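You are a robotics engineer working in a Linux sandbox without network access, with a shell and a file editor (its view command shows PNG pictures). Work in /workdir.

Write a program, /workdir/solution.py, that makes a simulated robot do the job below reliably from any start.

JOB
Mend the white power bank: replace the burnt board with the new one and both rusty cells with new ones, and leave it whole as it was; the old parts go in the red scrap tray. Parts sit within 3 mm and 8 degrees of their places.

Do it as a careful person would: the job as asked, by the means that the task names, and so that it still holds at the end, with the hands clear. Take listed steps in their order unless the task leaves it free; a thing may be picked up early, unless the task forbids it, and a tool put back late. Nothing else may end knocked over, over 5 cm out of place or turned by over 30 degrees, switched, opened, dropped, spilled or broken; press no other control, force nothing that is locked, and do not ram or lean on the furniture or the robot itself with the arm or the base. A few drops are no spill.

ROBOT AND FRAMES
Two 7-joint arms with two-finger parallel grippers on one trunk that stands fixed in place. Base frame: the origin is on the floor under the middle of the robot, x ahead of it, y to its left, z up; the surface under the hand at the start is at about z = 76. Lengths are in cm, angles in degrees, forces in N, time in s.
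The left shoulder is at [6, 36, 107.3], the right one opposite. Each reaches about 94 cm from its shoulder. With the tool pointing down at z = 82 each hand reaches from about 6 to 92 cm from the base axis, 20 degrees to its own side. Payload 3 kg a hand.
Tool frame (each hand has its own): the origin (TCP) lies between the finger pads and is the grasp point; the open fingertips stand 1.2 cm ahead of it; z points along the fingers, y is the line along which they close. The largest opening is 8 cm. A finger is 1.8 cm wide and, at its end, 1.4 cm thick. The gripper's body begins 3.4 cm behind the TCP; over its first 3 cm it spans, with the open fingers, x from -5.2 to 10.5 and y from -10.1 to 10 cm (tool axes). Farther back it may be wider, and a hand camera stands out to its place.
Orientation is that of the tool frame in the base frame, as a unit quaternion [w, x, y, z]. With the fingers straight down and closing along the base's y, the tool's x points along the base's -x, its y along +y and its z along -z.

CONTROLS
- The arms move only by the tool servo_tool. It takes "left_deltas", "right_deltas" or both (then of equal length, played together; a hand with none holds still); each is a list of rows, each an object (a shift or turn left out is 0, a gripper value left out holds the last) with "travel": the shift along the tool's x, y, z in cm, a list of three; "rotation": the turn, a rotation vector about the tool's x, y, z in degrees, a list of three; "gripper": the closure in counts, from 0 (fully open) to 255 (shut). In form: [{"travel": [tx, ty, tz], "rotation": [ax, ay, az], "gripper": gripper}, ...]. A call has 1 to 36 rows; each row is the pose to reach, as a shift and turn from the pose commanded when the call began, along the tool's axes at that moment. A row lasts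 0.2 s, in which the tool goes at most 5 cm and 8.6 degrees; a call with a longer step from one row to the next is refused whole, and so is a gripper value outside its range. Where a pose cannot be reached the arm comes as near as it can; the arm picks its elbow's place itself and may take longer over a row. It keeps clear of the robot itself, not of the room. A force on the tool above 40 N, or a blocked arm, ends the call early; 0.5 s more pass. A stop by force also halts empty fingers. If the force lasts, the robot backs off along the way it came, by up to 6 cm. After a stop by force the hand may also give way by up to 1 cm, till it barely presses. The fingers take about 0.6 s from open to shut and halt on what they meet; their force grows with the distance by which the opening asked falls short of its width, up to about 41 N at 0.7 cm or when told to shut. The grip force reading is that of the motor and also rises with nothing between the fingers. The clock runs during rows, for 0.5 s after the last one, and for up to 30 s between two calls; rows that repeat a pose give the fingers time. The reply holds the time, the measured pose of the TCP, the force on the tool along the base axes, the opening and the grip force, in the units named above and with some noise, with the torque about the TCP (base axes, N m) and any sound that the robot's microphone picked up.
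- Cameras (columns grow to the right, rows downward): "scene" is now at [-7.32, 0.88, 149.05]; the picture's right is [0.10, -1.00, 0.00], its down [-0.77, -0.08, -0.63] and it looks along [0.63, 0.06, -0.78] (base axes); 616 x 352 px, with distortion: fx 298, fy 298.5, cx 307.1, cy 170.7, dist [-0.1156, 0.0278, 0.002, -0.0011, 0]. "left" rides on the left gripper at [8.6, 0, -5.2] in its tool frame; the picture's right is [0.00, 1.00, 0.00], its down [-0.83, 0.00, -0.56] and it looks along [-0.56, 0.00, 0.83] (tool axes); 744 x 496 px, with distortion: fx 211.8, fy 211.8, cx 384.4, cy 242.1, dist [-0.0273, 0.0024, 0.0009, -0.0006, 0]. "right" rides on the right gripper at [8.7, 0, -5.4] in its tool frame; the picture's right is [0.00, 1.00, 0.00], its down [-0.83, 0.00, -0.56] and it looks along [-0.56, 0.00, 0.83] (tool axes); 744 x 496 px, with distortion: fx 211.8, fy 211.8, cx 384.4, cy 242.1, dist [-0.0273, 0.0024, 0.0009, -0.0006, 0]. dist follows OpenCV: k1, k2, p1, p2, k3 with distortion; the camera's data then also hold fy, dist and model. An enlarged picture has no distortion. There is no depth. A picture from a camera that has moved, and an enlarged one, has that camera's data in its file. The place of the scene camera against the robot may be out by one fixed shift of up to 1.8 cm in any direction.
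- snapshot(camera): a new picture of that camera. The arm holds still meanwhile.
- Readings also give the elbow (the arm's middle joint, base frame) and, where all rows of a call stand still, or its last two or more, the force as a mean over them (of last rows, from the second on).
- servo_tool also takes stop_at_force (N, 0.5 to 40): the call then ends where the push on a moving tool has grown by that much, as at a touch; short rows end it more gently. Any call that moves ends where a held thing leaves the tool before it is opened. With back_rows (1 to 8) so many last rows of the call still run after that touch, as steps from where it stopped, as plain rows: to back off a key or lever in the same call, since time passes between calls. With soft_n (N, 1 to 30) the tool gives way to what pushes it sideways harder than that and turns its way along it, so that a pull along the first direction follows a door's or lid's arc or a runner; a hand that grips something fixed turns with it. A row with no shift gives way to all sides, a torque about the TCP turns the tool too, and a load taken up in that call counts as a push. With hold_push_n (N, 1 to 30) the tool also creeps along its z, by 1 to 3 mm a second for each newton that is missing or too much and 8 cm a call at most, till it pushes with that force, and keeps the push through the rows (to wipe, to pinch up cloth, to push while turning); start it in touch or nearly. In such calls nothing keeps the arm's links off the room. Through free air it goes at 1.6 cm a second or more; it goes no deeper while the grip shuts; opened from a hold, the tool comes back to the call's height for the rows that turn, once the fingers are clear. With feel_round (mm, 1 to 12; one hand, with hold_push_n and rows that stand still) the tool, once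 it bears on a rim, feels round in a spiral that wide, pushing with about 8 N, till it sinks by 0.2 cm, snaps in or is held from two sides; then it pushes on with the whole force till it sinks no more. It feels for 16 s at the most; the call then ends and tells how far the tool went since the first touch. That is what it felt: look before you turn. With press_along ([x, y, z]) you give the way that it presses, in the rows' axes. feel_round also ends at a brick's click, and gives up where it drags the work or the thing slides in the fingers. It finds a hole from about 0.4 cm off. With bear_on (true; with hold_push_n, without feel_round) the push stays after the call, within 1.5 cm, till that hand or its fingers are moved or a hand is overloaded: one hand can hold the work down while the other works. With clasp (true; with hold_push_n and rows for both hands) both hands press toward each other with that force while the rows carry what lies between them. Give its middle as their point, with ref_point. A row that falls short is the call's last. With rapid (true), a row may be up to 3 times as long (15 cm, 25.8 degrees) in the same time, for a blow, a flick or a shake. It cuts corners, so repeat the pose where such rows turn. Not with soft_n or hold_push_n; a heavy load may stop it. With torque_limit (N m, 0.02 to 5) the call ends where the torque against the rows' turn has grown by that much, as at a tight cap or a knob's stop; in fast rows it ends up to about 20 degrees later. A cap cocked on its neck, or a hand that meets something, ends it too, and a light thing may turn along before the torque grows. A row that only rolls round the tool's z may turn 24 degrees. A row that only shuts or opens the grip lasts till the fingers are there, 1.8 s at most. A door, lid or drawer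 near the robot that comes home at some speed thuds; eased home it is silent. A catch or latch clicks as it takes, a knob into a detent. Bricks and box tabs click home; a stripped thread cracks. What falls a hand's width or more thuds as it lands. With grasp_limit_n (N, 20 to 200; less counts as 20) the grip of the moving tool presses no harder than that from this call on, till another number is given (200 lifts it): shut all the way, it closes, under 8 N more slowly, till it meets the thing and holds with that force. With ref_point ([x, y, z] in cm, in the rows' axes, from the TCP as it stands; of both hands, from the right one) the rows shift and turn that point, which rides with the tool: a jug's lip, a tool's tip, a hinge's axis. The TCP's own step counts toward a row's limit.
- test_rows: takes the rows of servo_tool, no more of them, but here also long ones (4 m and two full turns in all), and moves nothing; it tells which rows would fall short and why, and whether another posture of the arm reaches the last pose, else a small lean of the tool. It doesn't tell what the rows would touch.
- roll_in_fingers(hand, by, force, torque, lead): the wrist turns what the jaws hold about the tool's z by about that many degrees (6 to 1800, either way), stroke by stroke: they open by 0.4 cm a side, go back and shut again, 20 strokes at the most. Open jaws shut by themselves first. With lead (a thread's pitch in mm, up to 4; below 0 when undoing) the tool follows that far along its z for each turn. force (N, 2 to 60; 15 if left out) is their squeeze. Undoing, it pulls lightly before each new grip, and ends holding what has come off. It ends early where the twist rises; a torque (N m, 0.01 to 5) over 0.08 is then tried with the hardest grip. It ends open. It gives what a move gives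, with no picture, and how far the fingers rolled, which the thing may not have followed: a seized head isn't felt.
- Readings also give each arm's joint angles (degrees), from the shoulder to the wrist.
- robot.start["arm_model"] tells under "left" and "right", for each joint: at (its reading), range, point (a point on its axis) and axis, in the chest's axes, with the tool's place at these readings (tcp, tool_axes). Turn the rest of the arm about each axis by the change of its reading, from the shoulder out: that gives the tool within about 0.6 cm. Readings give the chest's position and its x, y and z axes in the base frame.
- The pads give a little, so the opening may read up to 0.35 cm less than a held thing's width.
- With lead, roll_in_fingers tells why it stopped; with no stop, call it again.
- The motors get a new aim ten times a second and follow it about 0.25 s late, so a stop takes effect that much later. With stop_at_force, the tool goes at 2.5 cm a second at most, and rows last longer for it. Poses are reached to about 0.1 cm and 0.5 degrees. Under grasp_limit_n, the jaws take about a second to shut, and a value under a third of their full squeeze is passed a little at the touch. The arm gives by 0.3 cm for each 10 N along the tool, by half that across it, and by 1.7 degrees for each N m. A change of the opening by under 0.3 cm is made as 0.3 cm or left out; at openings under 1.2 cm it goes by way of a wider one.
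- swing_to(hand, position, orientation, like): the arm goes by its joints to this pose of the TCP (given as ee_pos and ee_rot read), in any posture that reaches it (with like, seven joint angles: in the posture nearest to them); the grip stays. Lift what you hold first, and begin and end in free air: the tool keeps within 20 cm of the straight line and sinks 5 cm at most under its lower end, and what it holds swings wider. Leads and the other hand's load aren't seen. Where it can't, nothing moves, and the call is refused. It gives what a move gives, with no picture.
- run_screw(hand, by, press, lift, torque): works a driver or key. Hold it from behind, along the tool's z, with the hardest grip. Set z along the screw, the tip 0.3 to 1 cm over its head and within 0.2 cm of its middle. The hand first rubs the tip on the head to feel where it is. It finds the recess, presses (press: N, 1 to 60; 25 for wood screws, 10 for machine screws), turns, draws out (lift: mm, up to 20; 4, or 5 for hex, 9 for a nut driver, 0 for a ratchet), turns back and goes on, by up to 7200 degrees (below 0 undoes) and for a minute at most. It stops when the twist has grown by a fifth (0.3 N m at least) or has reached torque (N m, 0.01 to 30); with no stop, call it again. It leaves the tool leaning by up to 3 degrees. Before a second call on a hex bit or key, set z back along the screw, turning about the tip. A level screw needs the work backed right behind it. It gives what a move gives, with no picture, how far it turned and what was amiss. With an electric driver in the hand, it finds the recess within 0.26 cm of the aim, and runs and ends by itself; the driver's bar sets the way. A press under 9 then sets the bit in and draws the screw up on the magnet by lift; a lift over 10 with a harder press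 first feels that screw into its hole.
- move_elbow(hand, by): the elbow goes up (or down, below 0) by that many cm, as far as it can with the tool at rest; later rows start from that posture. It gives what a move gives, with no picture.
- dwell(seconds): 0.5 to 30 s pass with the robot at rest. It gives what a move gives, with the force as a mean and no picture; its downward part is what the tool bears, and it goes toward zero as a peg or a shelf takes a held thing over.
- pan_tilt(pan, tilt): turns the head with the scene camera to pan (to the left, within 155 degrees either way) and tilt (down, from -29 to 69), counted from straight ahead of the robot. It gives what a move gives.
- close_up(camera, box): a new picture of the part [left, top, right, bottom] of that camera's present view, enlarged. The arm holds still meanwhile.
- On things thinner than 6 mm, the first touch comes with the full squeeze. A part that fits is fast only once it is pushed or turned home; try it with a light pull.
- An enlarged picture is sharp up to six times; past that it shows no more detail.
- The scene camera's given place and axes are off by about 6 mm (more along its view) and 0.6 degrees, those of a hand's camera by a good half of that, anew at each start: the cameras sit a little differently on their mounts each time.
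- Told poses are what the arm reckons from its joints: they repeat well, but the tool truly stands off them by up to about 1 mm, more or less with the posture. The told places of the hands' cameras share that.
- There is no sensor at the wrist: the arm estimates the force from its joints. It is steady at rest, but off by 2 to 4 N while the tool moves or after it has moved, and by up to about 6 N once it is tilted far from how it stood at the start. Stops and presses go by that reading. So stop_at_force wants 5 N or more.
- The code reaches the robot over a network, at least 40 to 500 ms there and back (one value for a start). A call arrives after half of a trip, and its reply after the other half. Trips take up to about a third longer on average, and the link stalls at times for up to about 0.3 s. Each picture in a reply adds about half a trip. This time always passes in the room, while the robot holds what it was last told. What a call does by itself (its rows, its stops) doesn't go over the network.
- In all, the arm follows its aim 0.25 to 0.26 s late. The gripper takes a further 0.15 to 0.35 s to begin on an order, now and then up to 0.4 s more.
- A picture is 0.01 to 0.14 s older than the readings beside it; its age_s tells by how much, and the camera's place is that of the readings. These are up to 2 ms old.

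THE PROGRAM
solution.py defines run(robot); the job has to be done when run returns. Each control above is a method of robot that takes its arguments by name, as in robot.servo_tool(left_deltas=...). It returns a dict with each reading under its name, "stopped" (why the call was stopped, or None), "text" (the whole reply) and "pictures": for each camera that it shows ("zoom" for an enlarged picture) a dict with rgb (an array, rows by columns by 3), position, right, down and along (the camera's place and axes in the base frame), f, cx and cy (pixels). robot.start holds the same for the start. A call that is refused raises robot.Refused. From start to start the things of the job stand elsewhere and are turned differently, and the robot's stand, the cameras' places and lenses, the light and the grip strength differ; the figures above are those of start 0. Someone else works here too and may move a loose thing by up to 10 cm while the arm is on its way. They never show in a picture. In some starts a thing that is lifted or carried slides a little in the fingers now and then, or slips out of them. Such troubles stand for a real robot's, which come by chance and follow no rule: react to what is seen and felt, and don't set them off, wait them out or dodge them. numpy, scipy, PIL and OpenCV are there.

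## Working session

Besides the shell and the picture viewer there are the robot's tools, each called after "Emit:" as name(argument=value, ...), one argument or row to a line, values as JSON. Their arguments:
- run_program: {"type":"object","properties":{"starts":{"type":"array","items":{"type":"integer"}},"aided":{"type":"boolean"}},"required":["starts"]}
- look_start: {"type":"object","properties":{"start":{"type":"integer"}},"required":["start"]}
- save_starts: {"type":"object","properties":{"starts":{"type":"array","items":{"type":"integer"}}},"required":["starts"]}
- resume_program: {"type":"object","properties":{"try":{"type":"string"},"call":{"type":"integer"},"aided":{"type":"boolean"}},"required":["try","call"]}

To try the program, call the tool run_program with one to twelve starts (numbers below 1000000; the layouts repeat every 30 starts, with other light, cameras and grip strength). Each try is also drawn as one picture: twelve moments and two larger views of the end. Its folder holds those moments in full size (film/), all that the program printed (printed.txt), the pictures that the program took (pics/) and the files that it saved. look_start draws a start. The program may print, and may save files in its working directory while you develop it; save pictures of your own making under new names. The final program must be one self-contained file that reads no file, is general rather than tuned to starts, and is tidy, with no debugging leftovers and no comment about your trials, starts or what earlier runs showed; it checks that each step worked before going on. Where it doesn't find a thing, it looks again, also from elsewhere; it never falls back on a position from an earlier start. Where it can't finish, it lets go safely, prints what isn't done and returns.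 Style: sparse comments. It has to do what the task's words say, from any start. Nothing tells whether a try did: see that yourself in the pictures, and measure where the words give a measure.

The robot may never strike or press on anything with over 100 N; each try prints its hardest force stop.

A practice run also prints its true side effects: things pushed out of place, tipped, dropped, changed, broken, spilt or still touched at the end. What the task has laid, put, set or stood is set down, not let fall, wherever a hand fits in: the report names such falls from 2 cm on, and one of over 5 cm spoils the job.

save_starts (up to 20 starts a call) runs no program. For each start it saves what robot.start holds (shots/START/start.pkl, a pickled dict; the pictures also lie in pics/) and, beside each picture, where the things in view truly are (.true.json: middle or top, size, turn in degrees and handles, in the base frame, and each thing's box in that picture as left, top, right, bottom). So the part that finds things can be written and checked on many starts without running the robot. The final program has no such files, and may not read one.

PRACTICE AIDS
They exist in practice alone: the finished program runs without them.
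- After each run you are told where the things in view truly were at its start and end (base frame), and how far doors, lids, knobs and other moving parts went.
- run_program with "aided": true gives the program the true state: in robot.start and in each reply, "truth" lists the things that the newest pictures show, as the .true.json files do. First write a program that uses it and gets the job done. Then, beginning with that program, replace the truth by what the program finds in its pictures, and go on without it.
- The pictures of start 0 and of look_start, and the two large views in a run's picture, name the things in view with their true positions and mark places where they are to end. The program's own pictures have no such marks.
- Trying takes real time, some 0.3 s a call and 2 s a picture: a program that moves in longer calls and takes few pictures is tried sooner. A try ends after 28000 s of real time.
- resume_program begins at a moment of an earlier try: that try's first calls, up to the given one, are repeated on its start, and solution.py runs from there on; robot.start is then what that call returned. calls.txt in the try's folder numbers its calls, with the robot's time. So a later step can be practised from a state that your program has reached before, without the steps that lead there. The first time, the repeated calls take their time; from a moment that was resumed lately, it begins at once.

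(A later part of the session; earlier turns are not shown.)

Emit:
run_program(
  starts=[84,65,89,63,64,66,67,68],
  aided=true,
)

```text
start 84: the program ran to its end; ended at 695 s after 370 calls; force stops 0; side effects: none; picture: runs/024_start84/film.png
truly, at the start (base frame, cm): green cell middle [35.2, -19.9, 76.9], turned 90.0 degrees; green cell middle [58.7, -22.8, 79.2], turned -23.0 degrees; new board middle [41.1, -30.6, 77.6], turned 137.0 degrees; white outer shell middle [50.0, -4.0, 83.5], turned -90.0 degrees; burnt board middle [50.0, -4.0, 86.4], turned -90.0 degrees; scrap top [50.0, 14.5, 76.4], turned -90.0 degrees; warming plate dial middle [68.0, 20.8, 79.1], turned to -90.0 degrees (shut -90.0, open 90.0); alcohol dish middle [69.0, -28.0, 84.4], slid to -0.0 (shut 0.0, open 0.7); warming plate key middle [68.6, 15.2, 79.3], slid to -0.0 (shut 0.0, open 0.2); warming plate middle [75.3, 23.0, 79.7], turned -90.0 degrees; red scrap tray middle [50.0, 14.5, 77.2], turned -90.0 degrees; alcohol dispenser middle [69.0, -28.0, 79.7], turned 90.0 degrees; ultraviolet lamp box key middle [68.7, 43.0, 77.9], slid to -0.0 (shut 0.0, open 0.2); glue tin lid middle [69.0, -18.0, 77.7], turned 90.0 degrees; screen cleaner spray trigger middle [83.6, -7.5, 94.0], turned to -0.0 degrees (shut 0.0, open 20.0); tin of ultraviolet glue middle [69.0, -18.0, 77.0], turned 90.0 degrees
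truly, at the end (base frame, cm): green cell middle [50.0, -0.9, 82.0], turned -30.0 degrees; orange cell spacer middle [50.0, -4.0, 85.6], turned -90.0 degrees; new board middle [50.1, -3.9, 86.4], turned -90.0 degrees; white outer shell middle [50.0, -4.0, 83.5], turned -90.0 degrees; burnt board middle [50.0, 12.6, 77.0], turned -180.0 degrees; rusty cell middle [49.7, 9.6, 77.3], turned -90.0 degrees; rusty cell middle [50.5, 19.0, 77.3], turned -75.0 degrees; scrap top [50.0, 14.5, 76.4], turned -90.0 degrees; new parts stand middle [44.1, -25.9, 76.7], turned -92.0 degrees; ultraviolet lamp box key middle [68.7, 43.0, 77.9], slid to -0.0 (shut 0.0, open 0.2); alcohol dish middle [69.0, -28.0, 84.4], slid to -0.0 (shut 0.0, open 0.7); ultraviolet box lid middle [75.1, 50.0, 82.1], turned to -0.0 degrees (shut 0.0, open 100.0); blue back cover middle [71.5, -50.1, 76.1], turned -2.0 degrees; alcohol dispenser middle [69.0, -28.0, 79.7], turned 90.0 degrees; ultraviolet lamp box middle [75.3, 50.0, 78.8], turned -90.0 degrees
truly, parts that move: warming plate dial turns from -90 (shut) to 90 (open) degrees: -90 at the start, -90 to -90 on the way, -90 at the end; alcohol dish slides from 0 (shut) to 7 (open) mm: -0 at the start, -0 to -0 on the way, -0 at the end; warming plate key slides from 0 (shut) to 2 (open) mm: -0 at the start, -0 to -0 on the way, -0 at the end; ultraviolet lamp box key slides from 0 (shut) to 2 (open) mm: -0 at the start, -0 to -0 on the way, -0 at the end; screen cleaner spray trigger turns from 0 (shut) to 20 (open) degrees: -0 at the start, -0 to -0 on the way, -0 at the end; ultraviolet box lid turns from 0 (shut) to 100 (open) degrees: -0 at the start, -0 to -0 on the way, -0 at the end; cell charger key slides from 0 (shut) to 2 (open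) mm: -0 at the start, -0 to -0 on the way, -0 at the end
The power bank is mended and the old parts are in the scrap tray.

start 65: the program ran to its end; ended at 658 s after 334 calls; force stops 0; side effects: none; picture: runs/024_start65/film.png
truly, at the start (base frame, cm): green cell middle [63.6, -19.8, 79.2], turned -117.0 degrees; green cell middle [42.3, -18.4, 79.2], turned 54.0 degrees; new board middle [54.1, -12.6, 77.9], turned -152.0 degrees; white outer shell middle [55.0, 1.0, 83.5], turned -90.0 degrees; burnt board middle [55.0, 1.0, 86.4], turned -90.0 degrees; scrap top [55.0, 19.5, 76.4], turned -90.0 degrees; warming plate key middle [73.6, 20.2, 79.3], slid to -0.0 (shut 0.0, open 0.2); warming plate dial middle [73.0, 25.8, 79.1], turned to -90.0 degrees (shut -90.0, open 90.0); alcohol dish middle [74.0, -23.0, 84.4], slid to -0.0 (shut 0.0, open 0.7); warming plate middle [80.3, 28.0, 79.7], turned -90.0 degrees; red scrap tray middle [55.0, 19.5, 77.2], turned -90.0 degrees; alcohol dispenser middle [74.0, -23.0, 79.7], turned 90.0 degrees; cell charger key middle [75.2, 4.7, 78.6], slid to -0.0 (shut 0.0, open 0.2); new parts stand middle [53.8, -18.9, 76.7], turned -96.0 degrees; cell charger middle [80.3, 8.0, 77.4], turned -90.0 degrees; screen cleaner spray trigger middle [88.6, -2.5, 94.0], turned to -0.0 degrees (shut 0.0, open 20.0)
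truly, at the end (base frame, cm): green cell middle [55.0, 0.0, 82.0], turned -143.0 degrees; orange cell spacer middle [55.0, 1.0, 85.6], turned -90.0 degrees; new board middle [55.1, 1.0, 86.4], turned -90.0 degrees; white outer shell middle [55.0, 1.0, 83.5], turned -90.0 degrees; burnt board middle [55.1, 16.9, 77.0], turned -1.0 degrees; rusty cell middle [54.4, 23.7, 77.3], turned -106.0 degrees; rusty cell middle [55.2, 14.4, 77.3], turned -86.0 degrees; scrap top [55.1, 18.9, 76.4], turned -91.0 degrees; ultraviolet lamp box key middle [73.7, 48.0, 77.9], slid to -0.0 (shut 0.0, open 0.2); new parts stand middle [53.8, -18.9, 76.7], turned -96.0 degrees; red scrap tray middle [55.1, 18.9, 77.2], turned -91.0 degrees
truly, parts that move: warming plate key slides from 0 (shut) to 2 (open) mm: -0 at the start, -0 to -0 on the way, -0 at the end; warming plate dial turns from -90 (shut) to 90 (open) degrees: -90 at the start, -90 to -90 on the way, -90 at the end; alcohol dish slides from 0 (shut) to 7 (open) mm: -0 at the start, -0 to -0 on the way, -0 at the end; cell charger key slides from 0 (shut) to 2 (open) mm: -0 at the start, -0 to -0 on the way, -0 at the end; screen cleaner spray trigger turns from 0 (shut) to 20 (open) degrees: -0 at the start, -0 to -0 on the way, -0 at the end; ultraviolet lamp box key slides from 0 (shut) to 2 (open) mm: -0 at the start, -0 to -0 on the way, -0 at the end; ultraviolet box lid turns from 0 (shut) to 100 (open) degrees: -0 at the start, -0 to -0 on the way, -0 at the end
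The power bank is mended and the old parts are in the scrap tray.

start 89: the program ran to its end; ended at 645 s after 386 calls; force stops 0; side effects: none; picture: runs/024_start89/film.png
truly, at the start (base frame, cm): green cell middle [54.6, 1.2, 76.9], turned -149.0 degrees; green cell middle [70.5, -9.0, 79.2], turned 53.0 degrees; new board middle [49.2, -1.6, 76.6], turned 125.0 degrees; white outer shell middle [60.0, 11.0, 83.5], turned -90.0 degrees; burnt board middle [60.0, 11.0, 86.4], turned -90.0 degrees; scrap top [60.0, 29.5, 76.4], turned -90.0 degrees; new parts stand middle [60.9, -9.6, 76.7], turned -92.0 degrees; alcohol dish middle [79.0, -13.0, 84.4], slid to -0.0 (shut 0.0, open 0.7); red scrap tray middle [60.0, 29.5, 77.2], turned -90.0 degrees; blue bench vice middle [60.9, 11.0, 78.0], turned -90.0 degrees; alcohol dispenser middle [79.0, -13.0, 79.7], turned 90.0 degrees; glue tin lid middle [79.0, -3.0, 77.7], turned 90.0 degrees; tin of ultraviolet glue middle [79.0, -3.0, 77.0], turned 90.0 degrees; warming plate dial middle [78.0, 35.8, 79.1], turned to -90.0 degrees (shut -90.0, open 90.0); warming plate key middle [78.6, 30.2, 79.3], slid to -0.0 (shut 0.0, open 0.2); tool pot middle [79.5, 6.2, 80.9], turned 90.0 degrees
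truly, at the end (base frame, cm): green cell middle [60.0, 10.0, 82.0], turned 90.0 degrees; green cell middle [60.0, 14.1, 82.0], turned 36.0 degrees; orange cell spacer middle [60.0, 11.0, 85.6], turned -90.0 degrees; new board middle [60.0, 11.0, 86.4], turned -90.0 degrees; white outer shell middle [60.0, 11.0, 83.5], turned -90.0 degrees; burnt board middle [60.1, 32.2, 77.0], turned 0.0 degrees; rusty cell middle [59.4, 35.7, 77.3], turned -94.0 degrees; rusty cell middle [59.9, 25.3, 77.3], turned -106.0 degrees; scrap top [60.0, 30.2, 76.4], turned -90.0 degrees; red scrap tray middle [60.0, 30.2, 77.2], turned -90.0 degrees
truly, parts that move: alcohol dish slides from 0 (shut) to 7 (open) mm: -0 at the start, -0 to -0 on the way, -0 at the end; warming plate dial turns from -90 (shut) to 90 (open) degrees: -90 at the start, -90 to -90 on the way, -90 at the end; warming plate key slides from 0 (shut) to 2 (open) mm: -0 at the start, -0 to -0 on the way, -0 at the end; screen cleaner spray trigger turns from 0 (shut) to 20 (open) degrees: -0 at the start, -0 to -0 on the way, -0 at the end; cell charger key slides from 0 (shut) to 2 (open) mm: -0 at the start, -0 to -0 on the way, -0 at the end; ultraviolet lamp box key slides from 0 (shut) to 2 (open) mm: -0 at the start, -0 to -0 on the way, -0 at the end; ultraviolet box lid turns from 0 (shut) to 100 (open) degrees: -0 at the start, -0 to -0 on the way, -0 at the end
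The power bank is mended and the old parts are in the scrap tray.

start 63: the program ran to its end; ended at 575 s after 356 calls; force stops 0; side effects: none; picture: runs/024_start63/film.png
truly, at the start (base frame, cm): green cell middle [61.8, -6.0, 79.2], turned 63.0 degrees; green cell middle [61.7, -0.9, 79.2], turned -90.0 degrees; new board middle [38.6, -15.9, 76.6], turned 115.0 degrees; white outer shell middle [50.0, 1.0, 83.5], turned -90.0 degrees; burnt board middle [50.0, 1.0, 86.4], turned -90.0 degrees; scrap top [50.0, 19.5, 76.4], turned -90.0 degrees; alcohol dish middle [69.0, -23.0, 84.4], slid to -0.0 (shut 0.0, open 0.7); red scrap tray middle [50.0, 19.5, 77.2], turned -90.0 degrees; alcohol dispenser middle [69.0, -23.0, 79.7], turned 90.0 degrees; warming plate dial middle [68.0, 25.8, 79.1], turned to -90.0 degrees (shut -90.0, open 90.0); new parts stand middle [49.6, -17.5, 76.7], turned -90.0 degrees; warming plate key middle [68.6, 20.2, 79.3], slid to -0.0 (shut 0.0, open 0.2); glue tin lid middle [69.0, -13.0, 77.7], turned 90.0 degrees; tin of ultraviolet glue middle [69.0, -13.0, 77.0], turned 90.0 degrees; tool pot middle [69.5, -3.8, 80.9], turned 90.0 degrees; blue bench vice middle [50.9, 1.0, 78.0], turned -90.0 degrees
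truly, at the end (base frame, cm): green cell middle [50.0, 0.0, 82.0], turned 121.0 degrees; green cell middle [50.0, 4.2, 82.0], turned -147.0 degrees; orange cell spacer middle [50.0, 1.0, 85.6], turned -90.0 degrees; new board middle [50.0, 1.0, 86.4], turned -90.0 degrees; white outer shell middle [50.0, 1.0, 83.5], turned -90.0 degrees; burnt board middle [50.0, 21.5, 77.0], turned 0.0 degrees; rusty cell middle [50.0, 16.5, 77.3], turned -79.0 degrees; rusty cell middle [48.7, 24.3, 77.3], turned 90.0 degrees; scrap top [50.0, 19.4, 76.4], turned -90.0 degrees; ultraviolet lamp box key middle [68.7, 48.0, 77.9], slid to -0.0 (shut 0.0, open 0.2); ultraviolet box lid middle [75.1, 55.0, 82.1], turned to -0.0 degrees (shut 0.0, open 100.0); red scrap tray middle [50.0, 19.4, 77.2], turned -90.0 degrees; blue back cover middle [71.5, -45.1, 76.1], turned -2.0 degrees; alcohol dish middle [69.0, -23.0, 84.4], slid to -0.0 (shut 0.0, open 0.7); new parts stand middle [49.6, -17.5, 76.7], turned -90.0 degrees; warming plate dial middle [68.0, 25.8, 79.1], turned to -90.0 degrees (shut -90.0, open 90.0)
truly, parts that move: alcohol dish slides from 0 (shut) to 7 (open) mm: -0 at the start, -0 to -0 on the way, -0 at the end; warming plate dial turns from -90 (shut) to 90 (open) degrees: -90 at the start, -90 to -90 on the way, -90 at the end; warming plate key slides from 0 (shut) to 2 (open) mm: -0 at the start, -0 to -0 on the way, -0 at the end; screen cleaner spray trigger turns from 0 (shut) to 20 (open) degrees: -0 at the start, -0 to -0 on the way, -0 at the end; ultraviolet lamp box key slides from 0 (shut) to 2 (open) mm: -0 at the start, -0 to -0 on the way, -0 at the end; ultraviolet box lid turns from 0 (shut) to 100 (open) degrees: -0 at the start, -0 to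 -0 on the way, -0 at the end; cell charger key slides from 0 (shut) to 2 (open) mm: -0 at the start, -0 to -0 on the way, -0 at the end
The power bank is mended and the old parts are in the scrap tray.

start 64: the program ran to its end; ended at 533 s after 310 calls; force stops 0; side effects: none; picture: runs/024_start64/film.png
truly, at the start (base frame, cm): green cell middle [71.9, 6.9, 79.2], turned 153.0 degrees; green cell middle [48.6, 5.2, 79.2], turned 30.0 degrees; new board middle [65.1, -20.1, 77.5], turned 177.0 degrees; white outer shell middle [60.0, 1.0, 83.5], turned -90.0 degrees; burnt board middle [60.0, 1.0, 86.4], turned -90.0 degrees; scrap top [60.0, 19.5, 76.4], turned -90.0 degrees; new parts stand middle [58.3, -17.3, 76.7], turned -97.0 degrees; blue bench vice middle [60.9, 1.0, 78.0], turned -90.0 degrees; alcohol dish middle [79.0, -23.0, 84.4], slid to -0.0 (shut 0.0, open 0.7); warming plate dial middle [78.0, 25.8, 79.1], turned to -90.0 degrees (shut -90.0, open 90.0); red scrap tray middle [60.0, 19.5, 77.2], turned -90.0 degrees; warming plate key middle [78.6, 20.2, 79.3], slid to -0.0 (shut 0.0, open 0.2); alcohol dispenser middle [79.0, -23.0, 79.7], turned 90.0 degrees; glue tin lid middle [79.0, -13.0, 77.7], turned 90.0 degrees; tool pot middle [79.5, -3.8, 80.9], turned 90.0 degrees; tin of ultraviolet glue middle [79.0, -13.0, 77.0], turned 90.0 degrees
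truly, at the end (base frame, cm): green cell middle [60.0, 0.0, 82.0], turned 167.0 degrees; green cell middle [60.0, 4.2, 82.0], turned 7.0 degrees; orange cell spacer middle [60.0, 1.0, 85.6], turned -90.0 degrees; new board middle [60.0, 1.0, 86.4], turned -90.0 degrees; white outer shell middle [60.0, 1.0, 83.5], turned -90.0 degrees; burnt board middle [60.0, 17.5, 77.0], turned 0.0 degrees; rusty cell middle [60.5, 24.1, 77.3], turned 75.0 degrees; rusty cell middle [59.5, 14.9, 77.3], turned 90.0 degrees; scrap top [60.0, 19.7, 76.4], turned -90.0 degrees
truly, parts that move: alcohol dish slides from 0 (shut) to 7 (open) mm: -0 at the start, -0 to -0 on the way, -0 at the end; warming plate dial turns from -90 (shut) to 90 (open) degrees: -90 at the start, -90 to -90 on the way, -90 at the end; warming plate key slides from 0 (shut) to 2 (open) mm: -0 at the start, -0 to -0 on the way, -0 at the end; cell charger key slides from 0 (shut) to 2 (open) mm: -0 at the start, -0 to -0 on the way, -0 at the end; screen cleaner spray trigger turns from 0 (shut) to 20 (open) degrees: -0 at the start, -0 to -0 on the way, -0 at the end; ultraviolet lamp box key slides from 0 (shut) to 2 (open) mm: -0 at the start, -0 to -0 on the way, -0 at the end; ultraviolet box lid turns from 0 (shut) to 100 (open) degrees: -0 at the start, -0 to -0 on the way, -0 at the end
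The power bank is mended and the old parts are in the scrap tray.

start 66: the program ran to its end; ended at 587 s after 321 calls; force stops 0; side effects: none; picture: runs/024_start66/film.png
truly, at the start (base frame, cm): green cell middle [46.9, -12.7, 79.2], turned 64.0 degrees; green cell middle [72.5, 0.9, 79.2], turned -143.0 degrees; new board middle [70.0, -14.9, 76.6], turned -178.0 degrees; white outer shell middle [60.0, -4.0, 83.5], turned -90.0 degrees; burnt board middle [60.0, -4.0, 86.4], turned -90.0 degrees; scrap top [60.0, 14.5, 76.4], turned -90.0 degrees; red scrap tray middle [60.0, 14.5, 77.2], turned -90.0 degrees; new parts stand middle [59.6, -22.5, 76.7], turned -90.0 degrees; alcohol dish middle [79.0, -28.0, 84.4], slid to -0.0 (shut 0.0, open 0.7); blue bench vice middle [60.9, -4.0, 78.0], turned -90.0 degrees; warming plate dial middle [78.0, 20.8, 79.1], turned to -90.0 degrees (shut -90.0, open 90.0); warming plate key middle [78.6, 15.2, 79.3], slid to -0.0 (shut 0.0, open 0.2); alcohol dispenser middle [79.0, -28.0, 79.7], turned 90.0 degrees; glue tin lid middle [79.0, -18.0, 77.7], turned 90.0 degrees; tool pot middle [79.5, -8.8, 80.9], turned 90.0 degrees; tin of ultraviolet glue middle [79.0, -18.0, 77.0], turned 90.0 degrees
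truly, at the end (base frame, cm): green cell middle [60.0, -0.8, 82.0], turned 48.0 degrees; green cell middle [60.0, -5.1, 82.0], turned 172.0 degrees; orange cell spacer middle [60.0, -4.0, 85.6], turned -90.0 degrees; new board middle [60.0, -4.0, 86.4], turned -90.0 degrees; white outer shell middle [60.0, -4.0, 83.5], turned -90.0 degrees; burnt board middle [60.0, 16.9, 77.0], turned 0.0 degrees; rusty cell middle [60.8, 10.2, 77.3], turned -104.0 degrees; rusty cell middle [61.2, 19.5, 77.3], turned 86.0 degrees; scrap top [60.1, 15.0, 76.4], turned -89.0 degrees; new parts stand middle [59.6, -22.5, 76.7], turned -90.0 degrees
truly, parts that move: alcohol dish slides from 0 (shut) to 7 (open) mm: -0 at the start, -0 to -0 on the way, -0 at the end; warming plate dial turns from -90 (shut) to 90 (open) degrees: -90 at the start, -90 to -90 on the way, -90 at the end; warming plate key slides from 0 (shut) to 2 (open) mm: -0 at the start, -0 to -0 on the way, -0 at the end; screen cleaner spray trigger turns from 0 (shut) to 20 (open) degrees: -0 at the start, -0 to -0 on the way, -0 at the end; cell charger key slides from 0 (shut) to 2 (open) mm: -0 at the start, -0 to -0 on the way, -0 at the end; ultraviolet lamp box key slides from 0 (shut) to 2 (open) mm: -0 at the start, -0 to -0 on the way, -0 at the end; ultraviolet box lid turns from 0 (shut) to 100 (open) degrees: -0 at the start, -0 to -0 on the way, -0 at the end
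The power bank is mended and the old parts are in the scrap tray.

start 67: the program ran to its end; ended at 536 s after 341 calls; force stops 0; side effects: none; picture: runs/024_start67/film.png
truly, at the start (base frame, cm): green cell middle [73.0, -12.0, 79.2], turned -125.0 degrees; green cell middle [75.6, 3.2, 79.2], turned -127.0 degrees; new board middle [55.9, 2.7, 76.6], turned 93.0 degrees; white outer shell middle [65.0, 6.0, 83.5], turned -90.0 degrees; burnt board middle [65.0, 6.0, 86.4], turned -90.0 degrees; scrap top [65.0, 24.5, 76.4], turned -90.0 degrees; new parts stand middle [64.6, -12.5, 76.7], turned -90.0 degrees; red scrap tray middle [65.0, 24.5, 77.2], turned -90.0 degrees; blue bench vice middle [65.9, 6.0, 78.0], turned -90.0 degrees; alcohol dish middle [84.0, -18.0, 84.4], slid to -0.0 (shut 0.0, open 0.7); alcohol dispenser middle [84.0, -18.0, 79.7], turned 90.0 degrees; warming plate dial middle [83.0, 30.8, 79.1], turned to -90.0 degrees (shut -90.0, open 90.0)
truly, at the end (base frame, cm): green cell middle [65.0, 9.2, 82.0], turned -128.0 degrees; green cell middle [65.0, 5.0, 82.0], turned 154.0 degrees; orange cell spacer middle [65.0, 6.0, 85.6], turned -90.0 degrees; new board middle [65.0, 6.0, 86.4], turned -90.0 degrees; white outer shell middle [65.0, 6.0, 83.5], turned -90.0 degrees; burnt board middle [65.0, 26.6, 77.0], turned 0.0 degrees; rusty cell middle [65.3, 29.4, 77.3], turned 90.0 degrees; rusty cell middle [64.8, 20.0, 77.3], turned -105.0 degrees; scrap top [65.0, 24.5, 76.4], turned -90.0 degrees; red scrap tray middle [65.0, 24.5, 77.2], turned -90.0 degrees
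truly, parts that move: alcohol dish slides from 0 (shut) to 7 (open) mm: -0 at the start, -0 to -0 on the way, -0 at the end; warming plate dial turns from -90 (shut) to 90 (open) degrees: -90 at the start, -90 to -90 on the way, -90 at the end; screen cleaner spray trigger turns from 0 (shut) to 20 (open) degrees: -0 at the start, -0 to -0 on the way, -0 at the end; cell charger key slides from 0 (shut) to 2 (open) mm: -0 at the start, -0 to -0 on the way, -0 at the end; warming plate key slides from 0 (shut) to 2 (open) mm: -0 at the start, -0 to -0 on the way, -0 at the end; ultraviolet lamp box key slides from 0 (shut) to 2 (open) mm: -0 at the start, -0 to -0 on the way, -0 at the end; ultraviolet box lid turns from 0 (shut) to 100 (open) degrees: -0 at the start, -0 to -0 on the way, -0 at the end
The power bank is mended and the old parts are in the scrap tray.

start 68: the program ran to its end; ended at 559 s after 331 calls; force stops 0; side effects: none; picture: runs/024_start68/film.png
truly, at the start (base frame, cm): green cell middle [40.9, -3.0, 79.2], turned -178.0 degrees; green cell middle [39.6, -14.9, 79.2], turned 89.0 degrees; new board middle [39.6, -29.5, 76.6], turned -88.0 degrees; white outer shell middle [50.0, -9.0, 83.5], turned -90.0 degrees; burnt board middle [50.0, -9.0, 86.4], turned -90.0 degrees; scrap top [50.0, 9.5, 76.4], turned -90.0 degrees; alcohol dish middle [69.0, -33.0, 84.4], slid to -0.0 (shut 0.0, open 0.7); warming plate dial middle [68.0, 15.8, 79.1], turned to -90.0 degrees (shut -90.0, open 90.0); warming plate middle [75.3, 18.0, 79.7], turned -90.0 degrees; alcohol dispenser middle [69.0, -33.0, 79.7], turned 90.0 degrees; warming plate key middle [68.6, 10.2, 79.3], slid to -0.0 (shut 0.0, open 0.2);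 glue tin lid middle [69.0, -23.0, 77.7], turned 90.0 degrees; new parts stand middle [49.6, -27.5, 76.7], turned -90.0 degrees; ultraviolet lamp box key middle [68.7, 38.0, 77.9], slid to -0.0 (shut 0.0, open 0.2); tin of ultraviolet glue middle [69.0, -23.0, 77.0], turned 90.0 degrees; tool pot middle [69.5, -13.8, 80.9], turned 90.0 degrees
truly, at the end (base frame, cm): orange cell spacer middle [50.1, -9.0, 85.6], turned -90.0 degrees; new board middle [50.1, -9.0, 86.4], turned -90.0 degrees; white outer shell middle [50.0, -9.0, 83.5], turned -90.0 degrees; burnt board middle [50.1, 11.6, 77.0], turned 180.0 degrees; rusty cell middle [51.6, 5.5, 77.3], turned -91.0 degrees; rusty cell middle [48.8, 14.5, 77.3], turned -90.0 degrees; scrap top [50.0, 9.5, 76.4], turned -90.0 degrees; new parts stand middle [49.6, -27.5, 76.7], turned -90.0 degrees; alcohol dish middle [69.0, -33.0, 84.4], slid to -0.0 (shut 0.0, open 0.7); ultraviolet lamp box key middle [68.7, 38.0, 77.9], slid to -0.0 (shut 0.0, open 0.2); alcohol dispenser middle [69.0, -33.0, 79.7], turned 90.0 degrees; ultraviolet box lid middle [75.1, 45.0, 82.1], turned to -0.0 degrees (shut 0.0, open 100.0); blue back cover middle [71.5, -55.1, 76.1], turned -2.0 degrees; ultraviolet lamp box middle [75.3, 45.0, 78.8], turned -90.0 degrees
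truly, parts that move: alcohol dish slides from 0 (shut) to 7 (open) mm: -0 at the start, -0 to -0 on the way, -0 at the end; warming plate dial turns from -90 (shut) to 90 (open) degrees: -90 at the start, -90 to -90 on the way, -90 at the end; warming plate key slides from 0 (shut) to 2 (open) mm: -0 at the start, -0 to -0 on the way, -0 at the end; ultraviolet lamp box key slides from 0 (shut) to 2 (open) mm: -0 at the start, -0 to -0 on the way, -0 at the end; screen cleaner spray trigger turns from 0 (shut) to 20 (open) degrees: -0 at the start, -0 to -0 on the way, -0 at the end; ultraviolet box lid turns from 0 (shut) to 100 (open) degrees: -0 at the start, -0 to -0 on the way, -0 at the end; cell charger key slides from 0 (shut) to 2 (open) mm: -0 at the start, -0 to -0 on the way, -0 at the end
The power bank is mended and the old parts are in the scrap tray.
```

```bash
cd /workdir; python tools/sm.py 024; wc -l dev/p[1-6]_*.py
```

```text
== 024_start63 last step 14 [356 575s] END snap
  s11 @244 traces agree 0.41
  s11 @248 plan new board right (([-0. , -1.6, 0. , 0. ]), 0.24, 0.0) [38.6 -15.85 77.61 -0.4 1.67 115.47]
  s11 @269 test_rows: right hand would fall short: row 4, 5 (row 4: joint 7 at its end (1 is at the shoulder); short by 0.2 cm and 44.0 degrees; another posture of the arm reaches the last pose)
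  s11 @269 plan new board right None None
  s11 @270 test_rows: right hand would fall short: row 4, 5 (row 4: joint 7 at its end (1 is at the shoulder); short by 0.2 cm and 44.0 degrees; another posture of the arm reaches the last pose)
  s11 @271 test_rows: right hand would fall short: row 4, 5 (row 4: joint 7 at its end (1 is at the shoulder); short by 0.3 cm and 45.0 degrees; another posture of the arm reaches the last pose)
  s11 @272 test_rows: right hand would fall short: row 4, 5 (row 4: joint 2, 7 at its end (1 is at the shoulder); short by 0.3 cm and 43.0 degrees; another posture of the arm reaches the last pose
  s11 @274 plan new board right (([-0. , -1.6, 0. , -90. ]), 4.65, 0) [50.07 -33. 77.58 -1.09 0.54 60.06]
  s11 @295 plan new board right (([-0. , -1.6, -0. , -180. ]), 0.24, 0.0) [49.99 -34.96 77.58 0.42 -0.61 120.04]
== 024_start64 last step 14 [310 533s] END snap
  s11 @240 traces agree 0.46
== 024_start65 last step 14 [334 658s] END snap
  s7 @147 hold False [0.76 -0.01 0.78 0.25 -2.1 -0.31] w 1.7
  s7 @155 lower short -0.32 [-0.19 -0. 0.26 -0.42 0.1 -0.17]
  s11 @265 traces agree -0.44
== 024_start66 last step 14 [321 587s] END snap
  s6 @129 lower short -0.34 [0.15 -0. 0.32 0.01 -0.15 -0.19]
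  s11 @254 traces agree -0.39
  s11 @263 servo_tool {'stop_at_force': 7} STOP: touch row 4 [] [70.08, -14.88, 77.35] F [0.2, -0.2, 3.3] w 1.65
== 024_start67 last step 14 [341 536s] END snap
  s9 @212 fit060 CELL v1 sp0.40 share 0.45 d [-0.11 0. 0.01 -0. 9.85 0. ] at [65.11 8.3 80.74] h89.7 l9.8
  s9 @219 lower short 1.24 [0.02 -0.02 -1.24 0.21 0.11 -0.03]
  s9 @221 servo_tool {'hold_push_n': 10, 'feel_round': 3} STOP: stopped in row 3 (right hand): it sank and bears again, or is held from two sides; the commanded pose is now the measured one [] [6
  s11 @255 traces agree -0.51
  s11 @257 plan new board left (([-0. , -1.6, 0. , -90. ]), 4.65, 0) [55.84 2.72 77.61 0.16 0.17 3.2 ]
  s11 @282 plan new board left (([-0. , -1.6, -0. , -180. ]), 0.24, 0.0) [55.03 42. 77.53 -0.49 0.59 -59.96]
== 024_start68 last step 14 [331 558s] END snap
  s7 @140 servo_tool {} STOP: stopped in row 7 (right hand): the held thing left the tool; the commanded pose is now the measured one [] [49.98, -10.07, 86.98] F [-2.8, -2.1, -0.2] w 0.0
  s7 @141 LOST rusty cell in pick line 1233
  s7 @141 RECOVER rusty cell loose
  s7 @146 plan rusty cell right (([-0. , -5.9, 30. , 0. ]), 1.75, 0.0) [49.98 -10.01 84.69 -29.96 -0.08 90.05]
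  s11 @256 traces agree 0.40
== 024_start84 last step 14 [370 695s] END snap
  s8 @159 button_up False [-9.74 0.08 -5.53]
  s8 @161 plan new cell left (([-0. , -5.7, -45. , 0. ]), 1.75, 0.0) [32.66 -19.9 77.55 -0.21 -43.62 -180.28]
  s8 @188 plan new cell right (([-0., -5., 0., 0.]), 1.75, 0.0) [40.14 31.69 80.98 0.08 0.14 74.92]
  s11 @277 traces agree 0.24
  s11 @279 plan new board left (([-0. , -1.72, -17.26, 88.79]), 4.65, 0) [40.74 -30.8 78.59 -4.41 -5. -133.21]
  s11 @296 fit091 BOARD v1 sp0.05 share 0.39 d [-0.03 0.02 0.01 -0.11 -0.22 0.12] at [54.03 31.77 89.66] h60.0 l0.0
  s11 @304 plan new board left (([-0. , -1.6, -0. , -180. ]), 0.24, 0.0) [53.93 31.7 77.58 -0.05 -0.05 -118.56]
== 024_start89 last step 14 [386 645s] END snap
  s8 @154 fit038 CELL v2 sp0.40 share 0.04 d [-0.02 -0. -0.01 -0. -0.7 0.11] at [56.33 -1.56 76.78] h-34.3 l89.2
  s8 @154 fit039 CELL v2 sp0.20 share 0.04 d [-0.01 0. -0.01 0. -0.42 0.07] at [56.33 -1.56 76.77] h-42.2 l88.9
  s8 @154 fit040 CELL v2 sp0.40 share 0.04 d [-0.02 -0. -0.01 -0. -0.7 0.09] at [56.33 -1.56 76.78] h-35.3 l89.2
  s8 @154 fit041 CELL v2 sp0.80 share 0.05 d [-0.02 -0.01 -0.02 -0.01 -0.82 0.95] at [56.33 -1.57 76.78] h1.3 l89.3
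  s8 @154 LOST new cell in examine line 1083
  s8 @154 RECOVER new cell loose
  s8 @181 find CELL 1.25 (([50.06, 6.81, 77.08]), 'h77 l88')
  s8 @186 button_up True [15.92 0.68 12.21]
  s8 @189 plan new cell right (([-0. , -5.7, -45. , 0. ]), 1.75, 0.0) [48.03 8.31 77.55 -28.78 -33.52 139.35]
  s8 @212 plan new cell right (([-0., -5., 0., 0.]), 1.75, 0.0) [63.95 -25.04 81. 0.39 -0.57 75.52]
  s11 @305 traces agree 0.48
  154 dev/p1_geom.py
  209 dev/p2_models.py
  239 dev/p3_vision.py
  150 dev/p4_arm.py
   95 dev/p5_bench.py
  700 dev/p6_job.py
 1547 total
```

```bash
cd /workdir; cat dev/p1_geom.py dev/p2*.py
```

```text
"""Mends the power bank: new board, new cells, old parts into the scrap tray."""
import contextlib
import copy
import functools
import heapq
import itertools
from dataclasses import dataclass, field

import cv2
import numpy as np
from scipy import ndimage
from scipy.sparse.csgraph import connected_components
from scipy.spatial import cKDTree
from scipy.spatial.transform import Rotation

BENCH = 76.0
random = np.random.default_rng(0)
inv = np.linalg.inv


class Trouble(Exception):
    """The job cannot go on."""


class Lost(Exception):
    """A thing is not where it was thought to be."""


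# ---------------------------------------------------------------- poses

def pose(p=(0, 0, 0), R=np.eye(3)):
    p, R = np.asarray(p, float), np.asarray(R, float)
    T = np.zeros(np.broadcast_shapes(p.shape[:-1], R.shape[:-2]) + (4, 4))
    T[..., :3, :3], T[..., :3, 3], T[..., 3, 3] = R, p, 1
    return T


def shift(x=0.0, y=0.0, z=0.0):
    return pose((x, y, z))


def twist(v):
    """Pose from a shift and a rotation vector in degrees."""
    v = np.array(v, float)
    return pose(v[..., :3], Rotation.from_rotvec(v[..., 3:], degrees=True).as_matrix())


def untwist(T):
    return np.r_[T[:3, 3], Rotation.from_matrix(T[:3, :3]).as_rotvec(degrees=True)]


def turn(x=0.0, y=0.0, z=0.0):
    return twist((0, 0, 0, x, y, z))


def apply(T, P):
    """The points P moved by one pose, or by each of many."""
    return np.asarray(P, float) @ T[..., :3, :3].swapaxes(-1, -2) + (T[:, None, :3, 3] if T.ndim == 3 else T[:3, 3])


def raised(T, height):
    return shift(z=height) @ T


def norm(v):
    return np.linalg.norm(v, axis=-1)


def unit(v):
    return v / (norm(v)[..., None] + 1e-12)


def heading(T):
    return np.degrees(np.arctan2(T[1, 0], T[0, 0]))


def lean(T):
    return np.degrees(np.arccos(np.clip(T[..., 2, 2], -1, 1)))


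def wrap(degrees):
    return (degrees + 180) % 360 - 180


def grid(*axes):
    return np.stack(np.meshgrid(*axes, indexing='ij'), -1).reshape(-1, len(axes))


# ---------------------------------------------------------------- shapes

class Solid:
    """A convex stack of rounded rectangles: (z, half length, half width, corner radius, x, y)."""

    def __init__(self, rings, mark=False, seen=True):
        steps = 6 if max(ring[3] for ring in rings) > 0 else 0
        corner = np.repeat(np.arange(4), steps + 1)
        a = np.radians(90 * corner + np.tile(np.linspace(0, 90, steps + 1), 4))
        sx, sy = np.array([1, -1, -1, 1])[corner], np.array([1, 1, -1, -1])[corner]
        V = np.array([np.c_[x + sx * (hx - r + 1e-4) + r * np.cos(a), y + sy * (hy - r + 1e-4) + r * np.sin(a),
                            np.full(len(a), z)] for z, hx, hy, r, x, y in rings])
        up, ahead = np.array([0, 0, 1.0]), np.roll(V, -1, 1)
        side = unit(np.cross(ahead[:-1] - V[:-1], V[1:] - V[:-1]))
        cap = np.broadcast_to(up, (1,) + V.shape[1:])
        faces = np.concatenate([-cap, side, cap])

        def rows(*parts):
            return np.concatenate([part.reshape(-1, 3) for part in parts])

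        self.a, self.b = rows(V, V[:-1]), rows(ahead, V[1:])
        self.left, self.right = rows(faces[:-1], side), rows(faces[1:], np.roll(side, 1, 1))
        self.sharp = (self.left * self.right).sum(1) < 0.8
        self.corners = rows(V)
        self.normals = rows(side, up, -up)
        self.offsets = (self.normals * rows(V[:-1], V[-1, 0], V[0, 0])).sum(1)
        self.mark, self.seen = mark, seen

    def edges(self, eye):
        sight = unit(eye - self.a)
        left, right = (sight * self.left).sum(1) > 0, (sight * self.right).sum(1) > 0
        shown = sight[:, 2] > 0.2 if self.mark else (left != right) | (left & self.sharp)
        return self.a[shown], self.b[shown]

    def hides(self, eye, P, grow):
        rate = (P - eye) @ self.normals.T
        t = (self.offsets + grow - self.normals @ eye) / np.where(rate == 0, 1e-12, rate)
        return np.where(rate < 0, t, 0).max(1).clip(0) < np.where(rate >= 0, t, 1).min(1).clip(None, 1)


def block(hx, hy, z0, z1, r=0.0, x=0.0, y=0.0, seen=True):
    return Solid([(z0, hx, hy, r, x, y), (z1, hx, hy, r, x, y)], seen=seen)


def lathe(profile, x=0.0):
    return Solid([(z, r, r, r, x, 0) for z, r in profile])


def outline(hx, hy, z, r, x=0.0):
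    return Solid([(z, hx, hy, r, x, 0)], mark=True)


def circle(r, z, x=0.0):
    return outline(r, r, z, r, x)


def skin(solids, gap=0.4):
    """Points spread over the solids."""
    points = []
    for solid in solids:
        if not solid.mark:
            low, high = solid.corners.min(0), solid.corners.max(0)
            P = grid(*[np.linspace(a, b, int((b - a) / gap) + 2) for a, b in zip(low, high)])
            outside = (P @ solid.normals.T - solid.offsets).max(1)
            points += [P[(outside < 0.01) & (outside > -gap / 2)], solid.corners]
    return np.concatenate(points)


# ---------------------------------------------------------------- colours

def ramp(value, low, high):
    return np.clip((value - low) / (high - low), 0, 1)


def brightness(r, g, b):
    return 16 * np.exp((r + g + b) / 6)


def warmth(r, g, b):
    return r - b


def greenness(r, g, b):
    return 2 * g - r - b


def redness(r, g, b):
    return r - 3 * g + 2 * b


def green(r, g, b):
    return ramp(g - np.maximum(r, b), 0.05, 0.22)


def blue(r, g, b):
    return ramp(b - r, 0.25, 0.45) * ramp(b - g, 0.08, 0.2)


def red(r, g, b):
    return ramp(r - g, 0.45, 0.65) * ramp(b - g, -0.4, -0.25)


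def orange(r, g, b):
    return ramp(r - b, 0.62, 0.85) * ramp(g - b, 0.3, 0.45)


def white(r, g, b):
    return ramp(np.ptp([r, g, b], axis=0), 0.3, 0.18) * ramp(g, 3.9, 4.3)


def rust(r, g, b):
    return ramp(r - b, 0.35, 0.55) * ramp(b - g, -0.1, -0.22)


def dark(r, g, b):
    return ramp(np.maximum(r, b), 4.3, 3.9)


# ---------------------------------------------------------------- the hand

DOWN = turn(y=180)
PALM = np.concatenate([
    skin([block(2.3, 10.2, -6, -3.4), block(3.2, 10.2, -10.7, -6), block(2.6, 1.8, -8.4, -4.5, x=-2.6),
          block(2.15, 2, -9, -4.7, x=9.15), block(3.5, 2, -10, -7.3, x=3.5)], 1.2),
    skin([block(7, 7, -16, -11), block(9.5, 9.5, -29, -16)], 2.5)])


def fingers(width):
    def piece(sign, *rings, seen=True):
        return Solid([(z, hx, (far - near) / 2, 0, 0, sign * (width + near + far) / 2)
                      for z, hx, near, far in rings], seen=seen)

    solids = []
    for sign in (-1, 1):
        for near, far in ((0, 0.943), (0.943, 1.413)):
            solids.append(piece(sign, (-0.493, 0.878, near, far), (1.026, 0.878, near, far), (1.22, 0.53, near, far)))
        solids += [piece(sign, (-1.9, 1.005, 1.585, 2.335), (-0.538, 0.905, 0.802, 1.56)),
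                   piece(sign, (-3.4, 1.1, 0.6, 2.7), (-1.9, 1.05, 1.3, 2.6), seen=False)]
    return solids + [block(2.2, 10.2, -3.9, -3.4, seen=False)]


TIPS = np.concatenate([solid.corners for solid in fingers(3)[:-1]])


@functools.cache
def hand(*widths):
    return np.concatenate([PALM] + [skin(fingers(width)[:-1], 0.5) for width in widths])


# ---------------------------------------------------------------- the things

@dataclass(eq=False)
class Grip:
    pose: np.ndarray  # of the tool in the thing's frame
    width: float
    opening: float
    cost: float = 0.0
    exact: bool = False  # good for fitting the part into the bank
    skew: float = 0.0  # the hand comes turned by so much, and the closing pads turn the thing

    @property
    def hand(self):
        return hand(self.width, self.opening)


@dataclass(eq=False)
class Kind:
    """Origin in the middle of the underside, x along the length, z up."""
    solids: list
    probes: list
    rests: list
    grips: list = field(default_factory=list)
    entry: float = 0.0  # how far over its seat it first meets the bank
    spins: tuple = (0,)

    def __post_init__(self):
        self.skin = skin(self.solids)
        self.middle = (self.skin.min(0) + self.skin.max(0)) / 2


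def grips(z, width, opening, pitches=(0,), spins=(0, 180), xs=(0,), cost=0.0):
    return [Grip(shift(x, 0, z) @ turn(z=spin) @ DOWN @ turn(y=pitch), width, opening, cost,
                 pitch == spin % 180 == x == 0) for x, spin, pitch in itertools.product(xs, spins, pitches)]


def skewed(straight, wider):
    return [Grip(grip.pose, grip.width, min(grip.opening + wider * abs(skew), 8), grip.cost + abs(skew) / 7, skew=skew)
            for grip in straight for skew in (0, *both(18, 36))]


def both(*values):
    return [sign * value for value in values for sign in (-1, 1)]


def hoop(hx, hy, heights, count=12):
    a = np.linspace(0, 2 * np.pi, count, endpoint=False)
    ring = np.c_[np.cos(a), np.sin(a)]
    if hx != hy:
        ring = np.clip(ring * [1.1, 2.2], -1, 1)
    return np.concatenate([np.c_[ring * [hx, hy], np.full(count, z)] for z in heights])


def pairs(make):
    return [solid for sign in (-1, 1) for solid in make(sign)]


SLOTS = (-3.15, -1.05, 1.05, 3.15)
CELL_SEAT, SHELL_SEAT, SPACER_SEAT, BOARD_SEAT = 2.8, 3.6, 8.9, 9.78
TRAY_FLOOR = 0.4

VICE = [block(6.58, 5.18, 0, 1.82, 1.0), block(4.7, 1.455, 1.82, 3.6, 0.9, seen=False),
        block(4.39, 1.2, 3.6, 4.1, 0.7, seen=False),
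        *pairs(lambda s: [block(5.16, 0.762, 1.82, 3.18, y=s * 2.508), block(4.99, 0.145, 1.82, 3.19, y=s * 1.6)])]
CELL_SOLIDS = [lathe([(0, 0.92), (6.31, 0.92), (6.39, 0.84)]), circle(0.39, 6.48)]
BOARD_SOLIDS = [block(4.0, 1.1, 0, 0.14, 0.3), block(0.43, 0.137, 0.14, 1.175),
                *pairs(lambda s: [block(0.646, 0.266, 0.14, 1.175, x=s * 1.7),
                                  circle(0.256, 0.14, s * 3.24), circle(0.345, 0.14, s * 3.24)])]
CELL_CORE, CELL_HALO = hoop(0.6, 0.6, (0.3, 2.2, 4.2, 6.1), 6), hoop(1.6, 1.6, (-0.6, 2, 4.5, 7.1), 8)
BOARD_CORE = grid(np.linspace(-3.7, 3.7, 8), (-0.85, 0.85), (0.14,))
BOARD_HALO = hoop(4.6, 1.7, (0.1,), 20)
WAIST_GRIPS = skewed([grip for z in (3.2, 1.7, 4.7)
                      for grip in grips(z, 1.75, 3.2, both(60, 75, 90, 105, 120), (0,), cost=abs(z - 3.2))], 0.04)
END_GRIPS = skewed([Grip(shift(z=3.24) @ turn(y=90) @ turn(z=spin), 6.45, 7.6, 3) for spin in both(90)], 0.04)
BOARD_GRIPS = [*grips(1.6, 0.24, 1.6),
               *skewed(grips(1.6, 0.5, 1.8, (0, *both(15)), xs=both(1.7), cost=1), 0.035),
               *skewed(grips(1.72, 0.5, 1.8, both(30, 42), xs=both(1.7), cost=1), 0.035),
               *skewed(grips(1.6, 4.65, 6, (0, *both(8, 15)), (90, 270), cost=2), 0.02),
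               *skewed(grips(1.72, 4.65, 6, both(22, 30, 42), (90, 270), cost=2), 0.02)]
RIGHTING = grips(5.7, 1.75, 3.4, (-45,), (0,))[0]  # stands a lying cell up
UPRIGHT, LYING, ROUND = turn(), turn(y=90), tuple(range(0, 360, 15))

CELL = Kind(CELL_SOLIDS, [(green, CELL_CORE, 1.5), (green, CELL_HALO, -1)], [UPRIGHT, LYING],
            [*grips(5, 1.75, 3.4, spins=(0,)), *grips(5.7, 1.75, 3.4, (0, *both(20, 35, 45, 55)), (0,), cost=1),
             *WAIST_GRIPS, *END_GRIPS], 1.3, ROUND)
RUSTY = Kind(CELL_SOLIDS, [(rust, CELL_CORE, 1.8), (rust, CELL_HALO, -1)], [UPRIGHT, LYING],
             grips(5.9, 1.75, 3.2, (0, *both(20, 30)), (0,)) + WAIST_GRIPS + END_GRIPS, 1.3, ROUND)
BOARD = Kind(BOARD_SOLIDS, [(green, BOARD_CORE, 1.3), (green, BOARD_HALO, -0.7),
                            (green, grid((-2, -1.4, 1.4, 2), (0,), (1.17,)), -0.3)], [UPRIGHT], BOARD_GRIPS, 0.6)
BURNT = Kind(BOARD_SOLIDS, [(dark, BOARD_CORE, 1.6), (dark, BOARD_HALO, -1)], [UPRIGHT], BOARD_GRIPS, 0.6)
SPACER = Kind([block(4.335, 1.18, 0, 0.88, 0.7),
               *pairs(lambda s: [lathe([(0.88, 0.165), (1.22, 0.165), (1.48, 0.08)], s * 3.24)])],
              [(orange, hoop(3.9, 0.9, (0.2, 0.7)), 1.5), (orange, hoop(5, 1.9, (0.4,), 20), -1)],
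              [UPRIGHT], grips(1.42, 2.3, 4), 0.4)
SHELL = Kind([block(4.7, 1.455, 0, 7.69, 0.91), outline(0.425, 0.136, 7.69, 0.05),
              *pairs(lambda s: [outline(0.636, 0.266, 7.69, 0.05, s * 1.7)])],
             [(white, hoop(4.2, 1.1, (0.4, 3.8, 7.3)), 1.8), (white, hoop(5.5, 2.3, (-0.8, 3.8, 8.5)), -1)],
             [UPRIGHT], grips(6.1, 2.85, 5), 7.4)
TRAY = Kind([block(7, 5.5, 0, TRAY_FLOOR, seen=False), outline(6.96, 5.46, 2.5, 1),
             *pairs(lambda s: [block(7, 0.2, 0, 2.5, y=s * 5.3, seen=False), block(0.2, 5.5, 0, 2.5, x=s * 6.8, seen=False)])],
            [(red, hoop(6.7, 5.2, (2.3,), 32), 1.3), (red, hoop(7.7, 6.2, (2.5,), 32), -1)], [UPRIGHT])
BANK = Kind(VICE, [(blue, grid((-5.8, -2, 2, 5.8), (-4.5, -2.6, 2.6, 4.5), (2.0,)), 1),
                   (blue, hoop(7.8, 6.4, (1.0,), 20), -0.5),
                   (white, hoop(3.9, 0.9, (5, 8, 10.8)), 0.5)], [UPRIGHT])


@dataclass(eq=False)
class Thing:
    name: str
    kind: Kind
    state: str = 'loose'  # or mounted, held, scrapped
    seat: np.ndarray = None  # in the bank's frame
    T: np.ndarray = None
    oriented: bool = True  # whether it is known which end is which

    @property
    def centre(self):
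        return apply(self.T, self.kind.middle)

    @property
    def points(self):
        return apply(self.T, self.kind.skin)

    @property
    def body(self):
        return self.kind.solids, self.T
```

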